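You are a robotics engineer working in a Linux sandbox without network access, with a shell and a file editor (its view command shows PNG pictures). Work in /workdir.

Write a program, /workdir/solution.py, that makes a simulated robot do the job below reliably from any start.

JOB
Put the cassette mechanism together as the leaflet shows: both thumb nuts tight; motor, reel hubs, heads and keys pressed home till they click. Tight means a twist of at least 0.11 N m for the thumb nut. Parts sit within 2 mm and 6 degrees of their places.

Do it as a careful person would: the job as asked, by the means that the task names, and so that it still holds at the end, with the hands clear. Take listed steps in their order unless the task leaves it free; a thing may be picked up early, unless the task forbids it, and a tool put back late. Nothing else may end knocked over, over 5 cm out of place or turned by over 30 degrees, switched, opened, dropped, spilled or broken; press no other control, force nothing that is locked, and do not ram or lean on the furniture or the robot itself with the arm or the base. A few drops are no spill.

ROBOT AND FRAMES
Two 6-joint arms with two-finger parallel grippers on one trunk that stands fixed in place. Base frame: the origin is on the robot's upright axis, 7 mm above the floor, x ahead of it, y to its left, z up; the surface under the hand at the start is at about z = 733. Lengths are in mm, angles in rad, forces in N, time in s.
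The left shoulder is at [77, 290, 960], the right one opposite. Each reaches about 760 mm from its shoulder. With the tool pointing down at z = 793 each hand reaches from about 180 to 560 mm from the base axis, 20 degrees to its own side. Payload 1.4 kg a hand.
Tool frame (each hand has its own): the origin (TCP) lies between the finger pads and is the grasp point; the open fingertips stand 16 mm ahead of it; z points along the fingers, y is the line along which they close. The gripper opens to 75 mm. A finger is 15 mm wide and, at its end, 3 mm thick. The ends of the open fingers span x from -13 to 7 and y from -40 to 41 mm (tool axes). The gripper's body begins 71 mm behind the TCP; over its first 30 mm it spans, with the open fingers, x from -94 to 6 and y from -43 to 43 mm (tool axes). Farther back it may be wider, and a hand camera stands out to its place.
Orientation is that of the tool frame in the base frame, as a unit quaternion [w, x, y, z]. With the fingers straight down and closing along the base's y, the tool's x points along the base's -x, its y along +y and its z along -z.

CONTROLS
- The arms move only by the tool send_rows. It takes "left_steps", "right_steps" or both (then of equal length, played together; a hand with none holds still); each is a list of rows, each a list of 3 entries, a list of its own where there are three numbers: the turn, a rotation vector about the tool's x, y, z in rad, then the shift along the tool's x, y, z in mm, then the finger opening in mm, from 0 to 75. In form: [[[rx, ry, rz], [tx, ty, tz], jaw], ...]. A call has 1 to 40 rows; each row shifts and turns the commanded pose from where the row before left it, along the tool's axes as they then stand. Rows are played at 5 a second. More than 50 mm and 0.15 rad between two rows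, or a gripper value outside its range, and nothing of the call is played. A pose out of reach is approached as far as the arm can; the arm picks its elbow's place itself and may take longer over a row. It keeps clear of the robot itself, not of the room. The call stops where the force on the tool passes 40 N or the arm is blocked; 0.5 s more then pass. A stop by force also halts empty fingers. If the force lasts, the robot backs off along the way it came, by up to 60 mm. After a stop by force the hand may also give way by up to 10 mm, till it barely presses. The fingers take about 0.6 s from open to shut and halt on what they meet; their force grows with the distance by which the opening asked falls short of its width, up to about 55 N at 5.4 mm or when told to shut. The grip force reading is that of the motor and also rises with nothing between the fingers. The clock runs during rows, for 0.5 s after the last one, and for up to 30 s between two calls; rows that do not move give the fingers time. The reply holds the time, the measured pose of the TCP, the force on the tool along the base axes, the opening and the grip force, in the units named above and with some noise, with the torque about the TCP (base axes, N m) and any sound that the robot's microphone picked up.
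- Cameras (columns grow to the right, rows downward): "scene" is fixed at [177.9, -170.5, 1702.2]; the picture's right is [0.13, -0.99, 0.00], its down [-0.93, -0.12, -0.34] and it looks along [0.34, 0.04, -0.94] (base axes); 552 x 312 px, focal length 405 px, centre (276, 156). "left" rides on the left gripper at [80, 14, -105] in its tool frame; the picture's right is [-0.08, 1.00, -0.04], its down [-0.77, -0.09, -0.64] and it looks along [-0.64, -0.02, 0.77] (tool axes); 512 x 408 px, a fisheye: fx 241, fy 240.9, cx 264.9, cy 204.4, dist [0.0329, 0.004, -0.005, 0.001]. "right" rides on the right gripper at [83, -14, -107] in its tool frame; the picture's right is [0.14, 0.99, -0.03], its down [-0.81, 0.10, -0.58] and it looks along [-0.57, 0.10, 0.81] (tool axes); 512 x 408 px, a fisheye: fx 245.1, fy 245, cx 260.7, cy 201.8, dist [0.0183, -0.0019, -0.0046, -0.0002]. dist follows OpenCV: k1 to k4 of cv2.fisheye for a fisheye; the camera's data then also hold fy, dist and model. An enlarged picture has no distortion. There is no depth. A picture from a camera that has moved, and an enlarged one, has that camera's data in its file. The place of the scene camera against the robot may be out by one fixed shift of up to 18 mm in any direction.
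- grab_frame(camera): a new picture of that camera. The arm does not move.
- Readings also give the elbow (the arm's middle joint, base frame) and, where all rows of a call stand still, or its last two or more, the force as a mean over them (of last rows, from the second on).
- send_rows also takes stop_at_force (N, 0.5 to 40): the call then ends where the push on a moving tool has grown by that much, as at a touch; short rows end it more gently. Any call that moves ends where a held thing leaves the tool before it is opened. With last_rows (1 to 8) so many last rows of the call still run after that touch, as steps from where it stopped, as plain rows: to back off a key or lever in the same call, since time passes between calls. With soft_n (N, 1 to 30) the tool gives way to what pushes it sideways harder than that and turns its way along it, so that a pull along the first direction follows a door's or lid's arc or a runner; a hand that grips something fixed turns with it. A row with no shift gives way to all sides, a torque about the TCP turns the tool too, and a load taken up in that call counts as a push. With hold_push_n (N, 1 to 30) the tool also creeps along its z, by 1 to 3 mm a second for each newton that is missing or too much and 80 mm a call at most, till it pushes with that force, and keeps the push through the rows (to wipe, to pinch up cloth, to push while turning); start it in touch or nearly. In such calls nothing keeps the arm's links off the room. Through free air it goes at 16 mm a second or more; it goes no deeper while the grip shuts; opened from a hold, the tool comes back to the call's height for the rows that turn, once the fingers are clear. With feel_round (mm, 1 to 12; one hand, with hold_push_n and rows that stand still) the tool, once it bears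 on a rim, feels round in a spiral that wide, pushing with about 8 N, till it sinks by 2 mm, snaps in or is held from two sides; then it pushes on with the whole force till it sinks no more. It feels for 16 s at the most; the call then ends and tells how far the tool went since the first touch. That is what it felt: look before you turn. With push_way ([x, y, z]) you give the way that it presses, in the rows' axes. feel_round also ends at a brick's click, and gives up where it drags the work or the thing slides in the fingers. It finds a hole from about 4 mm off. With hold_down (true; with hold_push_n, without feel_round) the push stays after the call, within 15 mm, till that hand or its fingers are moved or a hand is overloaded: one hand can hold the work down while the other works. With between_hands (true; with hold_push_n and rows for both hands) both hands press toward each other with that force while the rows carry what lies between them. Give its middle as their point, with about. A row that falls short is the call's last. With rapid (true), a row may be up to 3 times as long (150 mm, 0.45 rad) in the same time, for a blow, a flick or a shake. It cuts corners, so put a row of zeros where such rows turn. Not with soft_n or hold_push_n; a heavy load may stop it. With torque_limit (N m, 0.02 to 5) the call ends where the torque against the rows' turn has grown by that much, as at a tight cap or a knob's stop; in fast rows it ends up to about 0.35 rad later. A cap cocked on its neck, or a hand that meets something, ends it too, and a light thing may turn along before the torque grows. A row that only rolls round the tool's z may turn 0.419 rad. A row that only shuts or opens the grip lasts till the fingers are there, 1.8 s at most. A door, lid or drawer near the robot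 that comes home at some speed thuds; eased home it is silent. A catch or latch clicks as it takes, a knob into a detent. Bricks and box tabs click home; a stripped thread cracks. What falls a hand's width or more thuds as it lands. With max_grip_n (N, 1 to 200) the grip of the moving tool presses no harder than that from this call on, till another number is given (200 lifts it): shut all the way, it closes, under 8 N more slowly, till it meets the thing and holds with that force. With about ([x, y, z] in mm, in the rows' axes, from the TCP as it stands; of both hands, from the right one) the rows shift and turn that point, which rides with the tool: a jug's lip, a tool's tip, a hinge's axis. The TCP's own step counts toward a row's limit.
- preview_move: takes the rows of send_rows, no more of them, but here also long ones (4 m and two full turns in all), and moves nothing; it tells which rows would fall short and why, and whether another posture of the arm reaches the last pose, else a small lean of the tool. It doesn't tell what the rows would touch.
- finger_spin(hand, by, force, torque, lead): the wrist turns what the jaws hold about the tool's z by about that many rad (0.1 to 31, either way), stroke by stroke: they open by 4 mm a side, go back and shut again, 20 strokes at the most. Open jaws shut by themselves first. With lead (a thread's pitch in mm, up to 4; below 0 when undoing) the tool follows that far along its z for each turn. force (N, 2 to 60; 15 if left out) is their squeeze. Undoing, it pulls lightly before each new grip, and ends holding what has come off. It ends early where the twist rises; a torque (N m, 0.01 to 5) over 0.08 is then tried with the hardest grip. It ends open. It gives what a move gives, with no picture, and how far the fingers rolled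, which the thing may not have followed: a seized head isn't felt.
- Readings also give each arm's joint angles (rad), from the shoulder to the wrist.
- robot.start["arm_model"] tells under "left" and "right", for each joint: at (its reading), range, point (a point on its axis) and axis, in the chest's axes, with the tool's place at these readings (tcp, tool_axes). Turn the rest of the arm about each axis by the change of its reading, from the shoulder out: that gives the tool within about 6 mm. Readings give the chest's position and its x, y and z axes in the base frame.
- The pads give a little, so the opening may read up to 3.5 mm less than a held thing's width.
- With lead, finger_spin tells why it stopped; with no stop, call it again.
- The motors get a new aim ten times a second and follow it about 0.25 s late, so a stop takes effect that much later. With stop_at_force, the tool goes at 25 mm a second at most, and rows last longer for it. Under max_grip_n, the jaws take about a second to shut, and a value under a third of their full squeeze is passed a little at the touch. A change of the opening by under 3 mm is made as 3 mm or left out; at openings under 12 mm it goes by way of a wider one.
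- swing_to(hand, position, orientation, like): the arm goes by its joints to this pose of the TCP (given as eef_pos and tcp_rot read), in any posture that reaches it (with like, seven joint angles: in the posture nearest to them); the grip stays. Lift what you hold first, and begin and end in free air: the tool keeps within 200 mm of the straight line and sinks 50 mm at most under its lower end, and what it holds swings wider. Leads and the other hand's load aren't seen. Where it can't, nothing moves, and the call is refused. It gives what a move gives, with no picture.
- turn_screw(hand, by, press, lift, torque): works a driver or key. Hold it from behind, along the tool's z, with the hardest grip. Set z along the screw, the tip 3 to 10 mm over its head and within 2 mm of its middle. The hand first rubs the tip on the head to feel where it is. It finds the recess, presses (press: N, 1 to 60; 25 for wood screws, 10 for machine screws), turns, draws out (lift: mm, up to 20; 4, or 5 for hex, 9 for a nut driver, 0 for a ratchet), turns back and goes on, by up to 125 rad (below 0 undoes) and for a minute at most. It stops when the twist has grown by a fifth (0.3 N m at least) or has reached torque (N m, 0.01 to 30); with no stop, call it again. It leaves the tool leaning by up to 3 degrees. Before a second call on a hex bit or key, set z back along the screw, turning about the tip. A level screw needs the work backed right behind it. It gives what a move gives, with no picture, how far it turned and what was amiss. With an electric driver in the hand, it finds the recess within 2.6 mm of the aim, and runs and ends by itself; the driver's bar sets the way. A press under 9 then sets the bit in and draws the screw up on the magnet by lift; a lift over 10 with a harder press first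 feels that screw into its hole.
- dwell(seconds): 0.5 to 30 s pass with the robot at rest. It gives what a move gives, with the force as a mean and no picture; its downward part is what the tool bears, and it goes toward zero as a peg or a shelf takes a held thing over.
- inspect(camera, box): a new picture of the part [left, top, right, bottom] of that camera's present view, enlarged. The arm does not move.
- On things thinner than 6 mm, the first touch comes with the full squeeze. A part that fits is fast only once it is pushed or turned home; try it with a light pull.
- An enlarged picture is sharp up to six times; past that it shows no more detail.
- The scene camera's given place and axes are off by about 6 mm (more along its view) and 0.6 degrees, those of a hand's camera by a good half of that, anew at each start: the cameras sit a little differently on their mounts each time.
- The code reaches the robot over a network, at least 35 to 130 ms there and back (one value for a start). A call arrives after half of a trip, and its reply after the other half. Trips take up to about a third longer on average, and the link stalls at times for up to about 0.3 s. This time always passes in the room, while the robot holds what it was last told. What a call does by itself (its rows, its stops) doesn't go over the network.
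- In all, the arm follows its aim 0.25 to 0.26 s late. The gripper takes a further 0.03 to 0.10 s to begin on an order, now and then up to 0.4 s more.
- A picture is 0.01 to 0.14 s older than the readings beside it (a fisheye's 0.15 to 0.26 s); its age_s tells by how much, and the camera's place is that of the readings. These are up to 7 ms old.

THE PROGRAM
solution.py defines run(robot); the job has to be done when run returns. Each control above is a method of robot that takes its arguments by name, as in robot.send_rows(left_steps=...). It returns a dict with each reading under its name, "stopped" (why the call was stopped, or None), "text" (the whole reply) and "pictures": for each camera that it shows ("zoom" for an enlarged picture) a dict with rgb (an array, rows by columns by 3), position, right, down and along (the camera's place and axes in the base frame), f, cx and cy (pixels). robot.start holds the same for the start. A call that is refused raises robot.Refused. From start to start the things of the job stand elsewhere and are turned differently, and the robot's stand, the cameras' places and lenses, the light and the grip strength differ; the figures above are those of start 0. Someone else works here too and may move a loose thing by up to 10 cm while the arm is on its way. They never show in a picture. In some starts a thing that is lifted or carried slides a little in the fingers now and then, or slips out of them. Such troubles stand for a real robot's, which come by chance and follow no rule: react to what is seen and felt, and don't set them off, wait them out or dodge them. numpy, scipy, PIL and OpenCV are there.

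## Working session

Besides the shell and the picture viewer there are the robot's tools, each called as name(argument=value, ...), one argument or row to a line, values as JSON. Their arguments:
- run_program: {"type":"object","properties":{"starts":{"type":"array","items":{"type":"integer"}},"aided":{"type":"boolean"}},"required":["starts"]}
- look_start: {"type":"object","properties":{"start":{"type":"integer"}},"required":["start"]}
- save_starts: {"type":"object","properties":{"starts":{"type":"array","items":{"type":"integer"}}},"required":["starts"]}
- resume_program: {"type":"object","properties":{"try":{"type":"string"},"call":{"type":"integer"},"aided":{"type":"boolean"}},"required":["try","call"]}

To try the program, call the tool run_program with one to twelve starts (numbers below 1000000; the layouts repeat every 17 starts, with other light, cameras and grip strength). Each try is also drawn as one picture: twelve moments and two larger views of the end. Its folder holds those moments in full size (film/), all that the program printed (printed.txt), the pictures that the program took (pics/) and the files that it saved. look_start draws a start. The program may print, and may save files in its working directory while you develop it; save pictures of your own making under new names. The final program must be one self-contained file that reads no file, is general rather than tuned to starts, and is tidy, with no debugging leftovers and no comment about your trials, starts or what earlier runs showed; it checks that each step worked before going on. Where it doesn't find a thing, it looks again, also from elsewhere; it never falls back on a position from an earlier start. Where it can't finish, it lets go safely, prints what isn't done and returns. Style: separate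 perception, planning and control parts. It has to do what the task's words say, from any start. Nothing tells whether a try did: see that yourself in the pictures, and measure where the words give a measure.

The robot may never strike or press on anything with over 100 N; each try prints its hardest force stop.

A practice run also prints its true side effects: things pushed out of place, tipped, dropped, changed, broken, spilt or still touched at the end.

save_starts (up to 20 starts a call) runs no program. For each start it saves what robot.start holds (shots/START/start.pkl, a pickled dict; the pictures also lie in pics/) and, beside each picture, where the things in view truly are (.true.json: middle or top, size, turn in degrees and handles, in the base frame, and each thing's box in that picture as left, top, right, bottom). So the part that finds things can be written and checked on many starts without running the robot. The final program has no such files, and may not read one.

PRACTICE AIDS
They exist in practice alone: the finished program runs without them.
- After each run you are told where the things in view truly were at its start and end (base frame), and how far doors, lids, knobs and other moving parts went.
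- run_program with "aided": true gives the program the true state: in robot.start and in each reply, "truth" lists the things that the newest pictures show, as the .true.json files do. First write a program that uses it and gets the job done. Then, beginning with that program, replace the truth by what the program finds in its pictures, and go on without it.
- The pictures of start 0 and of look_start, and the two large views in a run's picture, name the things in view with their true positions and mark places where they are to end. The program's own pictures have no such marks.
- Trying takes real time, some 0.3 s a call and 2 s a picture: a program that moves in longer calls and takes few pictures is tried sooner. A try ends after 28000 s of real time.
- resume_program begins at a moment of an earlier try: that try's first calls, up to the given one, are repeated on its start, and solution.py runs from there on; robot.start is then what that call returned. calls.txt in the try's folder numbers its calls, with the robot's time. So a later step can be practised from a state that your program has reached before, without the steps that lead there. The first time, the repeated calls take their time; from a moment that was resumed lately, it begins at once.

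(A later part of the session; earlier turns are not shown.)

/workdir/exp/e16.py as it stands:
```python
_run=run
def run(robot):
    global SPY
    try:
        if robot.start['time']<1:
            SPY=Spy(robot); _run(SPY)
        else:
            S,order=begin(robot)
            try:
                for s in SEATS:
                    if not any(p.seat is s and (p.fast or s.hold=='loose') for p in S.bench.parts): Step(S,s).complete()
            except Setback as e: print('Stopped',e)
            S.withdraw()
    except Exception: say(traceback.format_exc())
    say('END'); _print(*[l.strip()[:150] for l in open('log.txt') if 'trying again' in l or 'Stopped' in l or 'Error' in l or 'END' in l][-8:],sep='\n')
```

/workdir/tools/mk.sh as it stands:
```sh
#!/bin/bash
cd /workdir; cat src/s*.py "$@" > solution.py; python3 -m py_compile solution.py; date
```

```bash
cd /workdir && cat src/s80*.py src/s85*.py
```

```text
# =====================================================================================
# CONTROL: moving about the bench and looking round
# =====================================================================================


def raised_posture(hand, place, yaw):
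    side = SIDES[hand]
    return backward(hand, pose(rot(side * yaw * EZ) @ rot(-0.45 * EY) @ TOOL_DOWN, np.multiply(place, (1, side, 1))))


class Station:
    """The two arms with their cameras at the bench. One arm works at a time, while the other waits aside."""

    OVERVIEW = {hand: raised_posture(hand, (330, 330, 1040), -0.35) for hand in SIDES}
    ASIDE = {hand: raised_posture(hand, (290, 450, 1040), 0.3) for hand in SIDES}

    def __init__(self, robot):
        start = robot.start
        self.calibration = Calibration({hand: inv(read_tool(start, hand)) @ camera_frame(start["pictures"][hand])
                                        for hand in SIDES})
        self.arms = {hand: Arm(robot, hand, self.calibration) for hand in SIDES}
        self.cameras = {hand: Camera(robot, arm) for hand, arm in self.arms.items()}
        self.at_work = set(SIDES)
        self.bench = self.lookouts = None

    def room(self, without=None):
        return Room(self.bench, self.calibration, without)

    def travel(self, hand, goal, held=None):
        """Go to a posture by a clear route."""
        for other in self.at_work - {hand}:
            self.step_aside(other)
        self.at_work.add(hand)
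        self._go(hand, goal, held)

    def step_aside(self, hand):
        self._go(hand, self.ASIDE[hand])
        self.at_work.discard(hand)

    def _go(self, hand, goal, held=None):
        arm = self.arms[hand]
        load = apply(inv(arm.tool) @ held.frame, held.kind.plain.corners[::3]) if held else ()
        route = self.room(held).route(hand, arm.joints, goal, arm.opening, load)
        if route is None:
            raise Setback(f"the {hand} arm has no clear way")
        arm.go(route + [goal])

    def set_bench(self, behind=None, leaflet=None):
        """Take the bench to be where the calibration has it; an unseen leaflet is taken to stand close behind."""
        self.bench = Bench(self.calibration.chassis, self.calibration.scale, leaflet)
        if leaflet is None:
            self.bench.leaflet = Fit(leaflet_frame(self.bench, behind), 0, 0, 0, None, 1.55)
        room = self.room()
        self.lookouts = {hand: Lookouts(hand, room) for hand in SIDES}

    def get_bearings(self):
        """Find the board, and learn the errors of both arms by looking at the chassis from many sides."""
        for hand, arm in self.arms.items():
            arm.go([self.OVERVIEW[hand]])
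        self.calibration.chassis = find_board([camera.whole() for camera in self.cameras.values()])
        for hand, arm in self.arms.items():
            arm.go([self.ASIDE[hand]])
        self.at_work.clear()
        self.set_bench(behind=70)
        for hand in sorted(SIDES, key=lambda hand: np.linalg.norm(ARM_BASE[hand] - self.bench.frame[:3, 3])):
            self._calibrate(hand)

    def _calibrate(self, hand):
        arm, calibration = self.arms[hand], self.calibration
        visited, sightings, fingers = [], 0, 0
        while sightings < 9 or fingers < 2:
            if len(visited) > 18:
                raise Setback(f"the {hand} camera can't make out the chassis and its own fingers")
            middle, lookouts = apply(calibration.chassis, CHASSIS_MIDDLE), self.lookouts[hand]
            costs = lookouts.costs(middle, (330, 260, 180)[sightings % 3], (0.75, 0.6)[sightings % 2])
            if visited:
                costs -= 2.5 * np.linalg.norm(lookouts.joints[:, None] - visited, axis=2).min(1)
            visited.append(lookouts.joints[costs.argmin()])
            arm.opening = 75 - 20 * (fingers == 1)
            self.travel(hand, visited[-1])
            if fingers < 2:
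                fingers += self._sight_fingers(hand)
            view = self.cameras[hand].view(middle, 135 if sightings else 190)
            seen = find_chassis(view, self.bench.chassis.scaled(calibration.scale / self.bench.scale), calibration.chassis)
            if seen.support > 0.55 and seen.count > 120:
                calibration.add(hand, arm.posture, inv(view.frame) @ seen.frame)
                sightings += 1
                if sightings in (1, 3, 9):
                    calibration.solve()
                    self.set_bench(behind=115)

    def _sight_fingers(self, hand):
        arm = self.arms[hand]
        view = self.cameras[hand].view(apply(arm.tool, (0, 0, 0)), 25 + 0.6 * arm.width)
        seen = find_fingers(view, arm.tool, arm.width)
        if seen.support > 0.6:
            doubt = np.linalg.inv(seen.information) + np.linalg.inv(stiffness(0.002, 0.15))
            self.calibration.finger_fits.append(
                (hand, inv(view.frame) @ seen.frame, np.linalg.cholesky(np.linalg.inv(doubt)).T))
        return seen.support > 0.6

    def views_of(self, point, radius, distance, normal=EZ):
        """Views of a point of a surface from one lookout after another, each from a new side."""
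        eyes = []
        while True:
            options = []
            for hand in SIDES:
                lookouts = self.lookouts[hand]
                costs = lookouts.costs(point, distance, 0.65, normal) + 1.5 * (hand not in self.at_work)
                costs += 0.4 * np.abs(lookouts.joints - self.arms[hand].joints).max(1)
                for eye in eyes:
                    costs += 6 * np.exp(8 * (unit(lookouts.cameras[:, :3, 3] - point) @ unit(eye - point) - 1))
                options.append((costs.min(), hand, costs.argmin()))
            _, hand, best = min(options)
            self.arms[hand].opening = 75
            self.travel(hand, self.lookouts[hand].joints[best])
            view = self.cameras[hand].view(point, radius)
            eyes.append(view.eye)
            yield view

    def read_leaflet(self):
        """Find the leaflet, and read from it in which order the keys go."""
        views, guess = [], leaflet_frame(self.bench, 170)
        for view in itertools.islice(self.views_of(apply(guess, (0, 150, 0)), 330, 480, guess[:3, 2]), 8):
            views = views[-1:] + [view]
            leaflet = find_leaflet(views, self.bench)
            if leaflet.support > 0.55 and leaflet.count > 200:
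                break
        else:
            raise Setback("the leaflet wasn't found")
        self.set_bench(leaflet=leaflet)
        drawing = apply(leaflet.frame, leaflet.scale * Model(top_view_solids()).middle)
        orders = []
        for view in itertools.islice(self.views_of(drawing, 75, 280, leaflet.frame[:3, 2]), 8):
            order = read_key_order(view, leaflet)
            if order and order in orders:
                return order
            orders.append(order)
        raise Setback("the order of the keys couldn't be read from the leaflet")

    def missing(self, names):
        """Which of the parts named aren't known for sure."""
        return Counter(names) - Counter(part.kind.name for part in self.bench.parts if part.sure)

    def search(self, names, looks, near=None):
        """Look over the bench, first near a point, till all the parts named are known or the looks are spent."""
        bench = self.bench
        grid = np.stack(np.meshgrid(np.arange(-540, 541, 24), np.arange(-264, 313, 24), [BOARD_TOP]), -1).reshape(-1, 3)
        cells = apply(bench.frame, bench.scale * (grid + np.r_[BOARD_MIDDLE, 0]))
        on_leaflet = apply(inv(bench.leaflet.frame), cells)
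        cells = cells[bench.on_table(cells) & (cells[:, 0] > 150)
                      & ((np.abs(on_leaflet[:, 0]) > LEAFLET_SIZE[0] / 2) | (on_leaflet[:, 2] > 0))]
        chance = np.exp(-np.maximum(bench.beyond_board(cells) - 50, 0) / 25)
        if near is not None:
            chance *= 0.02 + np.exp(-(np.linalg.norm(cells - near, axis=1) / 110) ** 2)
        covers, tried = {}, []
        for hand, lookouts in self.lookouts.items():
            distance, slope, off = lookouts.sight(cells)
            covers[hand] = ((distance < 350) & (off < 0.47)) * np.clip((slope - 0.5) / 0.25, 0, 1).astype(np.float32)
        for look in range(looks):
            if not self.missing(names):
                return
            gains = {hand: covers[hand] @ chance * (1 if hand in self.at_work else 0.6) for hand in SIDES}
            hand = max(gains, key=lambda hand: gains[hand].max())
            camera, lookouts, best = self.cameras[hand], self.lookouts[hand], gains[hand].argmax()
            self.arms[hand].opening = 75
            self.travel(hand, lookouts.joints[best])
            view = camera.view(apply(camera.frame, 100 * Lookouts.BEST_SIGHT), 62)
            spots = unexplained_spots(view, bench)
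            likely = (bench.beyond_board(spots) < 70 + 8 * look) & bench.on_table(spots)
            if near is None and look < 10:
                likely &= ~bench.on_chassis(spots)
            for spot in spots[likely & view.shows_well(spots)][:20]:
                if self.missing(names) and sum(np.linalg.norm(spot - other) < 12 for other in tried) < 2 + look // 5:
                    tried.append(spot)
                    self._identify(camera, view, spot)
            chance *= 1 - 0.92 * covers[hand][best] * view.shows_well(cells)
            covers[hand][np.linalg.norm(lookouts.cameras[:, :3, 3] - view.eye, axis=1) < 70] *= 0.6

    def _identify(self, camera, view, spot):
        """Look closely at a spot of a wide view, and note the part that lies there."""
        bench = self.bench
        there = [part for part in bench.parts if part.kind.plain.hides(
            apply(inv(part.frame), view.eye), apply(inv(part.frame), [2 * spot - view.eye]), 2)[0]]
        if any(part.sure for part in there):
            return
        bench.parts = [part for part in bench.parts if part not in there]
        for large in (True, False):
            found = recognise(view if large else camera.view(spot, 42), bench, spot,
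                              [kind for kind in bench.kinds.values() if kind.large == large])
            if found and all(np.linalg.norm(found.middle - other.middle) > 10 for other in bench.parts if other.sure):
                there.append(found)
                if found.likeness > 0.7:
                    break
        bench.parts += sorted(there, key=lambda part: part.likeness)[-1:]

    def look_again(self, part):
        """Look closely at where a part should lie, and note what lies there in its stead; that may be None."""
        bench, found = self.bench, []
        bench.parts.remove(part)
        kinds = [kind for kind in bench.kinds.values() if kind.large == part.kind.large]
        for view in itertools.islice(self.views_of(part.middle, part.kind.model.radius + 25, 200), 3):
            found += filter(None, [recognise(view, bench, part.middle, kinds)])
            if found and found[-1].likeness > 0.62:
                break
        best = max(found, key=lambda part: part.likeness, default=None)
        bench.parts += [best] if best else []
        return best

    def check(self, part):
        """Look from a few sides how far a part stands proud of its place; if it isn't seen there, it counts as loose."""
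        bench, radius = self.bench, part.kind.model.radius + 20
        self.refind_chassis()
        place = pose(part.frame[:3, :3], apply(bench.frame, part.seat.place))
        for view in itertools.islice(self.views_of(part.middle, radius, 200), 4):
            seen = refind_lying(view.among(bench.things(part, sure=True), part.middle, radius), part.kind, place)
            proud = standing(view, part.kind, seen.frame, place, 4)
            if seen.support > 0.5 and proud is not None:
                return proud
        part.seat, part.fast = None, False
        part.doubt()
        raise Setback(f"the {part.kind.name} isn't in its seat")

    def refind_chassis(self):
        """Look whether the board has slid."""
        bench = self.bench
        middle = apply(bench.frame, CHASSIS_MIDDLE)
        for view in itertools.islice(self.views_of(middle, 135, 260), 3):
            view.screens += [(part.kind.plain, part.frame, 1.0) for part in bench.parts if part.seat]
            seen = find_chassis(view, bench.chassis, bench.frame)
            if seen.support > 0.55 and seen.count > 100:
                return bench.slide(seen.frame, 1)

    def withdraw(self):
        """Take both hands clear of the work."""
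        for hand in sorted(self.at_work):
            with contextlib.suppress(Setback):
                self.step_aside(hand)


# =====================================================================================
# CONTROL: handling a part
# =====================================================================================


class Handling:
    """One hand's work on one part: taking it, and setting it down, putting it in its seat or making it fast."""

    # Where to aim after taps that missed a seat: toward the camera and across, in parts of the seat's slack.
    AIMS = 0.8 * np.array([(0, 0), (0, 0), (-1, 0), (1, 0), (-2, 0), (2, 0), (0, 1), (0, -1), (0, 0)])
    NUT_TORQUE = 0.19  # N m; well over the twist that is asked for, as the reading is coarse

    def __init__(self, station, part, carry):
        self.station, self.bench, self.part, self.carry = station, station.bench, part, carry
        self.arm, self.camera = station.arms[carry.hand], station.cameras[carry.hand]
        self.grasp, self.taken_at = carry.grasp, None
        self.chassis = self.bench.frame  # as this hand's camera last saw it

    # ---- looking

    def _close_view(self):
        part, radius = self.part, self.part.kind.model.radius + 9
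        things = [(model, shift(0, 0, -2.5) @ frame) for model, frame in self.bench.things(part, sure=True)]
        return self.camera.view(part.middle, radius).among(things, part.middle, radius)

    def _see_lying(self):
        view = self._close_view()
        seen = refind_lying(view, self.part.kind, self.part.frame)
        if seen.support < 0.5:
            raise Unseen(f"the {self.part.kind.name} isn't where it was")
        self.part.frame = seen.frame
        return view

    def _see_held(self):
        part, tool = self.part, self.arm.tool
        if not -4 < self.arm.width - self.carry.width < 2.5:
            raise Setback(f"the {part.kind.name} isn't in the fingers as it should be")
        part.frame = tool @ inv(self.grasp)
        view = self._close_view()
        seen = refind_held(view, part.kind, part.frame, tool)
        if seen.support < 0.45:
            raise Unseen(f"the {part.kind.name} can't be made out in the fingers")
        part.frame, self.grasp = seen.frame, inv(seen.frame) @ tool
        return view

    def _see_seat(self, close, place):
        """Where the part of a close view is, in the frame of its place on the chassis."""
        part = self.part
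        views = [close, self.camera.view(apply(self.camera.frame, 100 * Lookouts.BEST_SIGHT) + 0.4 * (part.middle - close.eye), 100)]
        fitted = [(other.kind.plain, self.chassis @ inv(self.bench.frame) @ other.frame, 1.0)
                  for other in self.bench.parts if other.seat and other is not part]
        for view in views:
            view.screens = view.screens[:2] + fitted + [(part.kind.plain, part.frame, 1.0)]
        seen = refind_chassis(*views, self.bench.chassis, self.chassis)
        if seen.support < 0.45:
            raise Unseen("the chassis can't be made out")
        self.chassis = seen.frame
        return inv(self.chassis @ place) @ part.frame

    def _see_in_touch(self, place):
        """Where the held part is, in the frame of its place, while a load bends the arm off its readings."""
        off, unloaded = shift(EZ) @ self._reckon(place), self.chassis
        with contextlib.suppress(Unseen):
            off = self._see_seat(self._see_held(), place)
        self.chassis = unloaded
        return off

    def _reckon(self, place):
        """Where the held part is, in the frame of its place, going by the arm's readings."""
        return inv(self.chassis @ place) @ self.arm.tool @ inv(self.grasp)

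    # ---- taking and letting go

    def _come_down(self, tool, held=None):
        arm = self.arm
        self.station.travel(arm.hand, arm.joints_for(shift(0, 0, 18) @ tool), held)
        arm.descend(tool, 15)
        arm.trim(tool, 0.8)

    def _headroom(self):
        """How far over the grasp the fingers are clear of the part."""
        part = self.part
        return apply(part.frame, part.kind.plain.corners)[:, 2].max() + 10 - fingertip_height(part.frame @ self.grasp, self.carry.opening)

    def _miss(self):
        """How far the tool is off the grasp, along its axes."""
        return step_between(self.part.frame @ self.grasp, self.arm.tool)[3:]

    def hover(self):
        """Go over the part and look at it; tell how far it is from where it was thought to be."""
        self.arm.opening = self.carry.opening
        tool = self.part.frame @ self.grasp
        self._come_down(shift(0, 0, self._headroom()) @ tool)
        self._see_lying()
        return np.linalg.norm((self.part.frame @ self.grasp - tool)[:3, 3])

    def straddle(self):
        """Bring the open fingers down round the part."""
        arm, part = self.arm, self.part
        for attempt in range(8):
            leeway = np.array([1, 1.8, 1]) * (1 + 0.15 * attempt)
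            arm.descend(part.frame @ self.grasp, self._headroom())
            arm.trim(part.frame @ self.grasp, 0.5)
            if np.linalg.norm(self._miss() / leeway) < 1.5:
                self._see_lying()
                if np.linalg.norm(self._miss() / leeway) < 1:
                    return
        raise Setback(f"the fingers didn't get round the {part.kind.name}")

    def grip(self):
        arm = self.arm
        self.taken_at, arm.clicked = arm.tool, False
        arm.set_fingers(0)
        self.grasp = inv(self.part.frame) @ arm.tool @ shift(-self._miss() * EY)

    def lift(self):
        self.arm.rise(self._headroom())
        self._see_held()

    def set_down(self, tool):
        """Lower the part to the surface under a frame of the tool, and let it go there."""
        arm, part = self.arm, self.part
        floor = self.station.room(part).under(part.kind, tool @ inv(self.grasp))

        def height(tool):
            return min(part.kind.foot(tool @ inv(self.grasp)), fingertip_height(tool, arm.width)) - floor

        self._come_down(shift(0, 0, 6 - height(tool)) @ tool, part)
        arm.sink(height(arm.tool) + 4)
        self.let_go()

    def set_aside(self):
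        """Set the part down on the bare board, the same way up as it lay; if there is no room, where it lay."""
        part = self.part
        part.frame = self.arm.tool @ inv(self.grasp)
        tool = plan_setting_aside(self.station.room(part), self.arm.hand, part.kind, self.taken_at @ inv(self.grasp),
                                  self.grasp, self.carry.width)
        self.set_down(self.taken_at if tool is None else tool)

    def let_go(self):
        """Open the fingers and rise; a part that isn't in its seat is taken to come to rest on what lies below."""
        arm, part = self.arm, self.part
        arm.relax()
        part.frame = arm.tool @ inv(self.grasp)
        if part.seat:
            place = self._nearest_place()
            part.frame = self.chassis @ shift(0, 0, max(self._reckon(place)[2, 3], 0)) @ place
        else:
            down = max(part.kind.rests, key=lambda down: -part.frame[2, :3] @ down)
            frame = turn(swing(part.frame[:3, :3] @ down, -EZ), part.middle) @ part.frame
            part.frame = shift(0, 0, self.station.room(part).under(part.kind, frame) - part.kind.foot(frame)) @ frame
            part.doubt()
        arm.set_fingers(max(self.carry.width, arm.width + 2) + TIGHT_GAP)
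        try:
            arm.rise(30)
        except Setback:  # the call ends early if a finger has brushed the part
            arm.rise(20)

    def break_off(self, on_the_spot):
        """Get the hand free after a setback; a loose part that it holds is set aside, or down on the spot."""
        arm = self.arm
        if arm.opening:
            arm.rise(30)
        elif self.part.seat or arm.width < 1.5:
            self.let_go()
        elif on_the_spot:
            self.set_down(arm.tool)
        else:
            arm.relax()
            arm.rise(30)
            self.set_aside()

    # ---- seating

    def _best_place(self, seat):
        """The part's frame on the chassis, turned the way that suits the hand."""
        places = shift(seat.place) @ self.part.kind.twins
        room = self.station.room(self.part)
        costs = np.min([room.pose_costs(self.arm.hand, shift(0, 0, proud) @ self.bench.frame @ places @ self.grasp,
                                        self.carry.width) + 2 * proud for proud in range(5)], 0)
        if not np.isfinite(costs.min()):
            raise Setback(f"the {self.part.kind.name} can't be fitted as it is held")
        return places[costs.argmin()]

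    def _nearest_place(self):
        """The part's frame on the chassis, turned most nearly as the part is."""
        part = self.part
        return min(shift(part.seat.place) @ part.kind.twins, key=lambda twin: np.abs(self.chassis @ twin - part.frame)[:3, :3].max())

    def insert(self, seat):
        """Put the held part in its seat, press it home if it clicks, and let it go."""
        height = self._enter(seat, self._best_place(seat))
        self.part.seat = seat
        if seat.hold == "click":
            self.press(26)
        else:
            self.arm.rise(-2 * self.arm.TRAIL - height - 2 * (seat.hold == "loose"))
        self.let_go()

    def _enter(self, seat, place):
        """Tap the part on its seat till it slips in; tell how far it then has to go."""
        arm, taps = self.arm, 0
        self._come_down(self.chassis @ shift(0, 0, seat.depth + 7) @ place @ self.grasp, self.part)
        self._see_seat(self._see_held(), place)
        sight = rot(heading(apply(inv(self.chassis), self.camera.frame[:3, 3]) - seat.place) * EZ)
        for attempt in range(36):
            aimed = shift(sight[:, :2] @ self.AIMS[taps] * seat.slack) @ place
            tool = self.chassis @ shift(0, 0, seat.depth + 1.2) @ aimed @ self.grasp
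            arm.descend(tool, 10)
            arm.trim(tool, 0.5)
            leeway = seat.slack * (0.55 + 0.02 * attempt)
            if aside(self.part.kind, self._reckon(aimed)) > leeway:
                continue
            if (taps or seat.slack < 1.3) and aside(self.part.kind, self._see_seat(self._see_held(), aimed)) > 1.2 * leeway:
                continue
            height = self._tap(seat, place)
            if height is not None:
                return height
            taps += 1
            if taps == len(self.AIMS):
                break
        raise Setback(f"the {self.part.kind.name} didn't find its seat")

    def _tap(self, seat, place):
        """Bear down on the seat; tell how far the part has yet to go, or None if it didn't slip in.
        A leaning tool is lowered only just to the touch, or it would skid."""
        arm, kind, clicks = self.arm, self.part.kind, seat.hold == "click"
        beyond = np.interp(angle_between(arm.tool[:3, 2], -EZ) / DEG, (20, 45), (5.8, 1.2))
        arm.sink(max(self._reckon(place)[2, 3] - seat.depth, 0) + beyond)
        if self._reckon(place)[2, 3] > seat.depth - 4:
            self.wiggle(2 if kind.large else 5, 0.2)
        for may_press in (clicks, False):
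            if arm.clicked:
                return 0.0
            off = self._see_in_touch(place)
            if aside(kind, off) < 4.5 and off[2, 3] < seat.depth - (1.5 if clicks else 3.5):
                return off[2, 3]
            if not may_press or aside(kind, off) > 2.8:
                return None
            self.wiggle(10, 0.3)
            self.press(18)

    def wiggle(self, force, slant):
        """Press down and a little to all sides in turn, so that the part slides down its lead-in."""
        arm = self.arm
        point, rest = (arm.tool @ inv(self.grasp))[:3, 3], arm.joints
        round_about = [(slant * np.cos(angle), slant * np.sin(angle), -1) for angle in np.arange(6) * np.pi / 3]
        arm.go([rest + arm.pushing(point, force * np.array(way)) for way in [-0.7 * EZ, -EZ, *round_about, -EZ, -0.4 * EZ]])

    def press(self, most):
        """Press the held part down, harder and harder, till it clicks or the most force (N) is reached."""
        arm, force = self.arm, 2
        point, rest = (arm.tool @ inv(self.grasp))[:3, 3], arm.joints
        while not arm.clicked and force < most and np.linalg.norm(arm.force) < 33:
            force += 4
            arm.follow([rest + arm.pushing(point, share * force * -EZ) for share in (0.9, 1)])
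        self.part.fast |= arm.clicked
        arm.follow([rest + arm.pushing(point, force / 2 * -EZ), arm.joints])

    def tighten(self, stroke):
        """Turn the straddled nut stroke by stroke, till it has stood against the torque twice running."""
        arm, part = self.arm, self.part
        axis, start, stands = part.frame[:3, 3], part.frame @ self.grasp, 0
        lowest = start[2, 3] - np.clip((apply(inv(self.chassis), axis) - part.seat.place)[2] - 1, 0, 4)

        def arc(first, last, pace, push=0.0):
            angles = np.linspace(first, last, 2 + int(abs(last - first) / pace))[1:]
            return arm.joints_for(np.array([shift(0, 0, -push) @ turn(-angle * EZ, axis) @ start for angle in angles]))

        for count in range(int(10 * 2 * np.pi / stroke)):
            arm.set_fingers(0)
            postures = arc(0, min(stroke, 1), 0.07) if stands else arc(0, stroke, 0.14, arm.TRAIL + 2 if count < 3 else 1.5)
            stands = stands + 1 if arm.turn_against(postures, self.NUT_TORQUE) else 0
            turned = -rotvec(arm.tool @ inv(start))[2]
            arm.relax()
            arm.set_fingers(self.carry.opening)
            part.fast = stands == 2
            if part.fast:
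                break
            start[2, 3] = max(start[2, 3] - NUT_PITCH * turned / (2 * np.pi), lowest)
            arm.go(arc(turned, 0, 0.14))
            arm.trim(start, 0.3)
            for _ in range(4):
                if np.linalg.norm(step_between(start, arm.tool)[3:] / (2, 3, 2)) < 1:
                    break
                arm.descend(start, 5)
                arm.trim(start, 0.5)
        arm.rise(30)

    def check(self):
        """Look how far the part, now let go, stands proud of its place; None if it isn't seen in its seat."""
        part, place, proud = self.part, self._nearest_place(), None
        with contextlib.suppress(Setback):
            view = self._see_lying()
            self._see_seat(view, place)
            self.bench.slide(self.chassis, 0.3)
            proud = standing(view, part.kind, part.frame, self.chassis @ place, 3)
        part.frame = self.bench.frame @ place
        return proud
```

```bash
cd /workdir && cat src/s70*.py exp/dbg.py; cat tools/lg.sh
```

```text
# =====================================================================================
# CONTROL: one arm
# =====================================================================================


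class Setback(Exception):
    """A step didn't go as planned; it may be tried again."""


class Unseen(Setback):
    """Something couldn't be made out in a picture."""


def read_tool(reply, hand):
    w, x, y, z = reply[f"{hand}_tcp_rot"]
    return pose(Rotation.from_quat([x, y, z, w]).as_matrix(), reply[f"{hand}_eef_pos"])


class Arm:
    """Drives an arm by its joints. They stick, slip and give, so moves are trimmed by how the last ones
    ended, and pushes go through their springs."""

    LAG = DEG * np.array([0.13, 0.42, 0.25, 0.15, 0.27, 0.23])  # how far friction keeps a joint behind
    TRAIL = 3.5  # and the tool, as it goes up or down
    STIFFNESS = np.array([80, 80, 80, 10, 10, 10.0])  # N m a radian

    def __init__(self, robot, hand, calibration):
        self.robot, self.hand, self.calibration = robot, hand, calibration
        self.opening, self.play, self.clicked = 75.0, np.zeros(6), False
        self._read(robot.start)
        self.command = self.joints

    def _read(self, reply):
        self.read_tool = read_tool(reply, self.hand)
        self.joints = backward(self.hand, self.read_tool)
        self.width = reply[f"{self.hand}_gripper_width"]
        self.force = np.array(reply[f"{self.hand}_contact_force"])
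        self.clicked |= any(sound in reply["text"] for sound in ("snap", "click"))

    @property
    def posture(self):
        return Posture(self.joints, self.play)

    @property
    def tool(self):
        return self.calibration.tool(self.hand, self.posture)

    @property
    def aim(self):
        """Where the command would have the tool."""
        return self.calibration.tool(self.hand, Posture(self.command, 0.0))

    def joints_for(self, tool):
        return self.calibration.motor_joints(self.hand, tool)

    def _rows(self, target):
        """Rows that take the command to these joints."""
        for count in itertools.count(1):
            frames = forward(self.hand, np.linspace(self.command, target, count + 1))
            steps = np.array([step_between(a, b) for a, b in zip(frames, frames[1:])])
            if np.linalg.norm(steps[:, :3], axis=1).max() < 0.145 and np.linalg.norm(steps[:, 3:], axis=1).max() < 45:
                self.play = np.clip(self.play + (target - self.command) / (self.LAG + 0.1 * DEG), -1, 1)
                self.command = target
                return [[step[:3].tolist(), step[3:].tolist(), float(self.opening)] for step in steps]

    def follow(self, postures, **options):
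        """Command these joints one after the other."""
        rows = [row for posture in postures for row in self._rows(posture)]
        for k in range(0, len(rows), 40):
            reply = self.robot.send_rows(**{f"{self.hand}_steps": rows[k:k + 40]}, **options)
            self._read(reply)
            if reply["stopped"] or "out of reach" in reply["text"]:
                self.command = self.joints
                raise Setback(f"the {self.hand} arm was stopped: {reply['stopped'] or 'out of reach'}")

    def go(self, postures):
        """Follow the postures and come to rest."""
        self.follow([*postures, postures[-1]])

    def turn_against(self, postures, torque):
        """Follow the postures till the twist on the tool has grown by that much (N m); tell whether it has."""
        try:
            self.follow([*postures, postures[-1]], torque_limit=torque)
        except Setback as stop:
            if "torque grew" not in str(stop):
                raise
            return True
        return False

    def line(self, start, end, pace=3.0):
        """Commands that lead straight from one tool frame to another."""
        step = step_between(start, end)
        shares = np.linspace(0, 1, 2 + int(np.linalg.norm(step[3:]) / pace))[1:]
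        return self.joints_for(np.array([nudge(start, share * step) for share in shares]))

    def descend(self, tool, height):
        """Go up to a height over a frame and come straight down to it.
        On the way the first joint comes from one side, which takes up its play."""
        top = shift(0, 0, height + self.TRAIL) @ tool
        down = self.line(top, shift(0, 0, -self.TRAIL) @ tool)
        down[:3, 0] += DEG * np.array([0.55, 0.35, 0.15])
        self.go([*self.line(self.aim, top, 20), self.joints_for(top), *down])

    def trim(self, tool, share):
        """Take a share of how far the tool is off a frame to be an error of all commands."""
        off = self.joints_for(self.tool) - self.joints_for(tool)
        self.command = self.command + share * off

    def sink(self, depth):
        self.go(self.line(self.aim, shift(0, 0, -depth) @ self.aim))

    def rise(self, height):
        self.go(self.line(self.aim, shift(0, 0, height + self.TRAIL) @ self.tool, 6))

    def relax(self):
        """Stop pressing on whatever the tool touches."""
        self.go([(self.command + self.joints) / 2, self.joints])

    def pushing(self, point, force):
        """The change of command that presses on a point with a force (N)."""
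        to_read = self.read_tool @ inv(self.tool)
        torques = to_read[:3, :3] @ force / 1000 @ jacobian(self.hand, self.joints, apply(to_read, point))[3:]
        return torques * (1 / self.STIFFNESS + self.calibration.errors[self.hand][1]) + self.LAG * np.tanh(
            torques / (self.STIFFNESS * self.LAG))

    def set_fingers(self, opening):
        self.opening = min(opening, 75.0)
        self.follow([self.command] * 2)


import pickle, time, os, traceback, glob
np.set_printoptions(precision=2,suppress=True,linewidth=170)
LIMIT=5000; _print=print; SEATS=[]; START=int((os.getcwd().split('start')+['-1'])[1])
def print(*a,**k):
    with open('log.txt','a') as f: _print(*a,file=f)
class Spy:
    def __init__(s,robot):
        s.robot=robot; s.start=robot.start; s.Refused=robot.Refused; s.n=0; s.truth={}; s.r=robot.start; s.note(robot.start); s.verbose=False
    def note(s,r):
        for t in r.get('truth') or []:
            L=s.truth.setdefault(t['name'],[])
            L[:]=[u for u in L if np.linalg.norm(np.subtract(u['centre'],t['centre']))>6 and t['name'] in('reel gear','thumb nut','reel hub')]+[t]
        if 'truth' in r: s.fresh=r['truth']
    def __getattr__(s,name):
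        def call(**k):
            if os.path.exists('/workdir/STOP') or os.path.exists('STOP') or s.r.get('time',0)>LIMIT: raise RuntimeError('stopped by me')
            s.n+=1; r=getattr(s.robot,name)(**k); s.note(r)
            if 'time' in r:
                s.r=r
                odd=[l for l in r['text'].split('\n') if not l.startswith(('left_','left joints','right_','right joints','time','chest','head','stops so far'))]
                if odd or r['stopped']: print(f'   #{s.n} REPLY',r['stopped'],odd)
            return r
        return call
def overlay(view,items,name):
    im=view.rgb[...,::-1].copy()
    for k,(m,T) in enumerate(items):
        px=np.round(outline(view,m,T)[1]).astype(int); im[px[:,1],px[:,0]]=[(255,0,255),(255,255,0),(0,0,255)][k%3]
    os.makedirs('ov',exist_ok=True); cv2.putText(im,f'{SPY.n} {name}',(3,14),0,.5,(0,255,255),1); cv2.imwrite(f'ov/{SPY.n:04d}_{name.split()[0]}.jpg',im,[1,93])
def st(a,b): return step_between(a,b)/[DEG,DEG,DEG,1,1,1]
def say(*a): print(f"#{SPY.n} t={SPY.r.get('time',0):.0f} cpu={time.process_time():.0f}",*a,flush=True)
def state(S):
    c=S.calibration; b=S.bench
    return dict(mounts=c.given_mounts,errors=c.errors,chassis=c.chassis,scale=c.scale,leaflet=tuple(b.leaflet),frame=b.frame,
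      parts=[(p.kind.name,p.frame,p.seat and tuple(p.seat),p.likeness) for p in b.parts],lens={h:k.lens for h,k in S.cameras.items()},
      arms={h:(a.command,a.play,a.opening) for h,a in S.arms.items()},at_work=S.at_work,truth=SPY.truth)
TN={'motor':'drive motor'}
def truth_off(name,mid):
    L=SPY.truth.get(TN.get(name,name+' cap'*('key' in name)),[])
    if not L: return None
    t=min(L,key=lambda t:np.linalg.norm(mid-t['centre'])); return mid-t['centre'],t['tilt']
def keep(name,**k):
    os.makedirs('dump',exist_ok=True)
    for a,v in k.items():
        if isinstance(v,View): k[a]=dict(png=cv2.imencode('.png',v.rgb)[1],f=v.focal,cx=v.centre[0]+.5,cy=v.centre[1]+.5,frame=v.frame,width=getattr(v,'width',75),tool=getattr(v,'tool',None))
    pickle.dump(k,open(f'dump/{SPY.n:04d}_{name}.pkl','wb'))
def wrap_fn(name):
    def deco(f):
        old=globals()[name]; globals()[name]=lambda *a,**k: f(old,*a,**k)
    return deco
def wrap_m(cls,name):
    def deco(f):
        old=getattr(cls,name); setattr(cls,name,lambda *a,**k: f(old,*a,**k))
    return deco
@wrap_m(Camera,'view')
def _(old,s,*a):
    v=old(s,*a); v.width=s.arm.width; v.tool=s.arm.tool; return v
@wrap_fn('unexplained_spots')
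def _(old,v,b):
    NT[0]+=1
    if NT[0]>40: raise RuntimeError('too many tiles')
    sp=old(v,b); w=copy.copy(v); w.rgb=v.rgb.copy()
    for k,p in enumerate(v.project(sp).astype(int)): cv2.circle(w.rgb,tuple(map(int,p)),14,(255,0,0),1); cv2.putText(w.rgb,str(k),(int(p[0])+12,int(p[1])-8),0,.4,(255,0,0),1)
    overlay(w,[],'tile'); keep('tile',view=v,parts=[(p.kind.name,p.frame) for p in b.parts]); say('tile',len(sp)); return sp
@wrap_fn('recognise')
def _(old,v,b,spot,kinds):
    if not kinds: return None
    p=old(v,b,spot,kinds)
    if p or kinds[0].name!='deck plate':
        keep('spot',view=v,spot=spot,kinds=[k.name for k in kinds],parts=[(q.kind.name,q.frame) for q in b.parts],got=p and (p.kind.name,p.frame))
        sup=p and round(p.likeness,2)
        overlay(v,[(p.kind.model,p.frame)] if p else [],f'spot {p and p.kind.name} {sup}')
        say('  spot',spot.round(),*((p.kind.name,sup,'up',p.frame[2,:3],truth_off(p.kind.name,p.middle)) if p else ()))
    return p
def save(S,order,name='state'):
    os.makedirs('st',exist_ok=True); pickle.dump(dict(state(S),order=order,calls=SPY.n),open(f'st/{SPY.n:04d}_{name}.pkl' if name!='state' else 'state.pkl','wb'))
def load(robot):
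    """resume: pick the saved state whose readings match"""
    import glob
    for f in sorted(glob.glob('/workdir/runs/*/st/*.pkl'),reverse=True):
        d=pickle.load(open(f,'rb'))
        if abs(d['time']-robot.start['time'])<.3 and all(np.abs(np.subtract(d['pos'][h],robot.start[h+'_eef_pos'])).max()<.5 for h in SIDES): break
    else:
        f=[f for f in sorted(glob.glob(f'/workdir/runs/{FROM}_start{START}/st/*.pkl')) if pickle.load(open(f,'rb'))['time']<robot.start['time']][-1]; d=pickle.load(open(f,'rb')); d['arms']=None
    print('resumed',f); robot.start['pictures']=d['lens']; S=Station(robot); c=S.calibration
    c.given_mounts,c.errors,c.chassis,c.scale=d['mounts'],d['errors'],d['frame'],d['scale']; S.set_bench(leaflet=Fit(*d['leaflet'])); b=S.bench
    seats(d['order'],b.scale)
    for n,f,s,l in d['parts']: b.parts.append(Part(b.kinds[n],f,l)); b.parts[-1].seat=s and min((q for q in SEATS if q.kind==n),key=lambda q:np.linalg.norm(q.place-s[1])); b.parts[-1].fast=d['fast'][len(b.parts)-1] if 'fast' in d else bool(s)
    for h,a in S.arms.items(): a.command,a.play,a.opening=d['arms'][h] if d['arms'] else (a.joints,a.play,a.width)
    S.at_work=d['at_work']; SPY.n=d['calls']; SPY.truth=d['truth']
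    return S,d['order']
_state=state
def state(S): 
    d=dict(_state(S),fast=[p.fast for p in S.bench.parts],time=SPY.r['time'],pos={h:SPY.r[h+'_eef_pos'] for h in SIDES})
    d['lens']={h:dict(l,rgb=np.broadcast_to(np.uint8(0),l['rgb'].shape)[...,:0]) for h,l in d['lens'].items()}; return d
for _n in ('refind_lying','refind_held'):
    @wrap_fn(_n)
    def _(old,v,k,T,*a,_n=_n):
        r=old(v,k,T,*a); overlay(v,[(k.plain,r.frame),v.screens[0][:2]],f'{_n[7:]} {k.name} {r.support:.2f}'); keep(_n,view=v,kind=k.name,guess=T,got=r.frame)
        d=r.frame[:3,3]-T[:3,3]
        if 'lying' in _n or np.abs(st(T,r.frame)).max()>.4: say('  ',_n[7:],round(r.support,2),(d@v.tool[:3,:3]).round(1),(rotvec(r.frame@inv(T))@v.tool[:3,:3]/DEG).round())
        return r
@wrap_m(Handling,'_see_seat')
def _(old,s,close,place):
    c0=s.chassis; F=[]; f0=globals()['fit']
    def spy(*a,**k): r=f0(*a,**k); F.append((a[0],r)); return r
    globals()['fit']=spy
    try: off=old(s,close,place)
    finally:
        globals()['fit']=f0
        if F and len(F[-1][0])>1: overlay(F[-1][0][1],[(s.bench.chassis,F[-1][1].frame)],f'seat {F[-1][1].support:.2f}')
    keep('seat',view=F[-1][0][0],kind=s.part.kind.name,seat=s.chassis@place,got=s.part.frame,chassis=s.chassis,wide=F[-1][0][1]); cam=inv(s.chassis@place)@s.camera.frame; a=heading(cam[:3,3]); 
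    say('   seat',round(F[-1][1].support,2),'ch',st(c0@place,s.chassis@place)[3:].round(1),'OFF',rot(-a*EZ)@off[:3,3],(rotvec(off)/DEG).round(1)); return off
@wrap_m(Arm,'descend')
def _(old,s,T,*a):
    old(s,T,*a); a[0]==15 or say('   desc',(s.tool[:3,3]-T[:3,3]).round(1),'Fz',s.force[2])
@wrap_m(Arm,'sink')
def _(old,s,*a):
    T=s.tool; old(s,*a); say('   sink',(s.tool[:3,3]-T[:3,3]).round(1),'F',s.force)
@wrap_m(Handling,'wiggle')
def _(old,s,*a):
    T=s.arm.tool; old(s,*a); say('   wiggle',a[0],(s.arm.tool[:3,3]-T[:3,3]).round(1),'F',s.arm.force)
@wrap_m(Arm,'set_fingers')
def _(old,s,o,**k):
    T=s.tool; old(s,o,**k); say('   fingers',round(o,1),'->',s.width,(s.tool[:3,3]-T[:3,3]).round(1))
@wrap_m(Arm,'pushing')
def _(old,s,p,f,*a):
    if -f[2]%4==2 and -f[2]>10: say('   push',-f[2],'tool',s.tool[:3,3],'F',s.force)
    return old(s,p,f,*a)
@wrap_m(CarryPlanner,'plan')
def _(old,s,T,*a):
    r=old(s,T,*a); say('PLAN',s.kind.name,T[:3,3],r and (r.hand,round(r.width,1),round(r.opening,1),'cost',round(r.cost,1),'tilt',round(np.arccos(-(T@r.grasp)[2,2])/DEG*(1 if (T@r.grasp)[2,0]<0 else -1)),None if r.release is None else (r.release[:3,3].round(),round(np.arccos(-r.release[2,2])/DEG)))); return r
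@wrap_m(Handling,'check')
def _(old,s):
    r=old(s); say('   CHECK proud',r and round(r,2),'fast',s.part.fast,'truth',[t['centre'] for t in getattr(SPY,'fresh',[]) if t['name'].startswith(TN.get(s.part.kind.name,s.part.kind.name))]); return r
@wrap_m(Arm,'turn_against')
def _(old,s,*a):
    T=s.tool; r=old(s,*a); say('   turn',r,round(-rotvec(s.tool@inv(T))[2]/DEG),'F',s.force,'Mz',SPY.r[s.hand+'_wrist_torque'][2],'z',round(s.tool[2,3],1)); return r
@wrap_m(FetchPlanner,'plan')
def _(old,s,*a):
    r=old(s,*a); say('FETCH',r and (r.hand,round(r.width,1),round(r.cost,1),Rotation.from_matrix((s.part.frame@r.grasp)[:3,:3]@TOOL_DOWN).as_euler('ZXY',True).round())); return r
@wrap_m(Station,'check')
def _(old,s,p):
    r=old(s,p); say('   FARCHECK',r); return r
@wrap_m(Handling,'lift')
def _(old,s):
    say('   nearness 0 grip',SPY.r[s.arm.hand+'_finger_force']); old(s)
@wrap_m(Step,'complete')
def _(old,s):
    k=[q is s.seat for q in SEATS].index(True)
    if not glob.glob('st/*'): save(s.station,ORDER); save(s.station,ORDER,'survey')
    say('=====',k,s.seat.kind); old(s); save(s.station,ORDER,f'seat{k}')
@wrap_m(Step,'_plan')
def _(old,s,p):
    save(s.station,ORDER,'plan'); return old(s,p)
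ORDER=[]
@wrap_fn('seats')
def _(old,order,scale):
    ORDER[:]=order; SEATS[:]=old(order,scale); say('order',order,scale); return list(SEATS)
def begin(robot):
    global SPY
    SPY=Spy(robot)
    if robot.start['time']>1: return load(SPY)
    S=Station(SPY); S.get_bearings(); c=S.calibration; say(c.chassis[:3,3],c.scale)
    order=S.read_leaflet(); say(order); SEATS[:]=seats(order,S.bench.scale); names=[s.kind for s in SEATS]
    S.search(names,16); say('surveyed; missing',S.missing(names))
    for h in list(S.at_work): S.step_aside(h)
    save(S,order); save(S,order,'survey'); return S,order
@wrap_fn('find_leaflet')
def _(old,vs,b):
    r=old(vs,b); say('leaflet',round(r.support,2),round(r.count),round(r.scale,3),st(b.frame,r.frame)); keep('leaf',view=vs[-1],frame=b.frame,scale=b.scale)
    overlay(vs[-1],[(Model(leaflet_solids(),3).scaled(r.scale),r.frame)],'leaf'); return r
MAXFAIL=7; NF=[0]; NT=[0]
@wrap_m(Step,'_recover')
def _(old,s):
    NF[0]+=1
    if NF[0]>MAXFAIL or len(s.failed)>=5 or s.searches>2: raise RuntimeError('too many setbacks')
    old(s)
#!/bin/bash
# lg.sh run start : log after the survey, compacted
sed -n '/=====\|resumed/,$p' /workdir/runs/$1_start$2/log.txt | sed 's/np.float64//g; s/np.float32//g; s/array//g; s/ t=[0-9]* cpu=[0-9]*//; s/  */ /g; s/\[ /[/g' | grep -v '^ *File\|\^\^\|~~' | cut -c1-190
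```

```bash
cd /workdir && rm -f STOP && tools/mk.sh exp/dbg.py exp/e16.py && df -h /workdir | tail -1 && du -sh runs
```

```text
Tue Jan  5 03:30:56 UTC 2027
/dev/vda        252G  6.4G   75G   8% /
4.4G	runs
```

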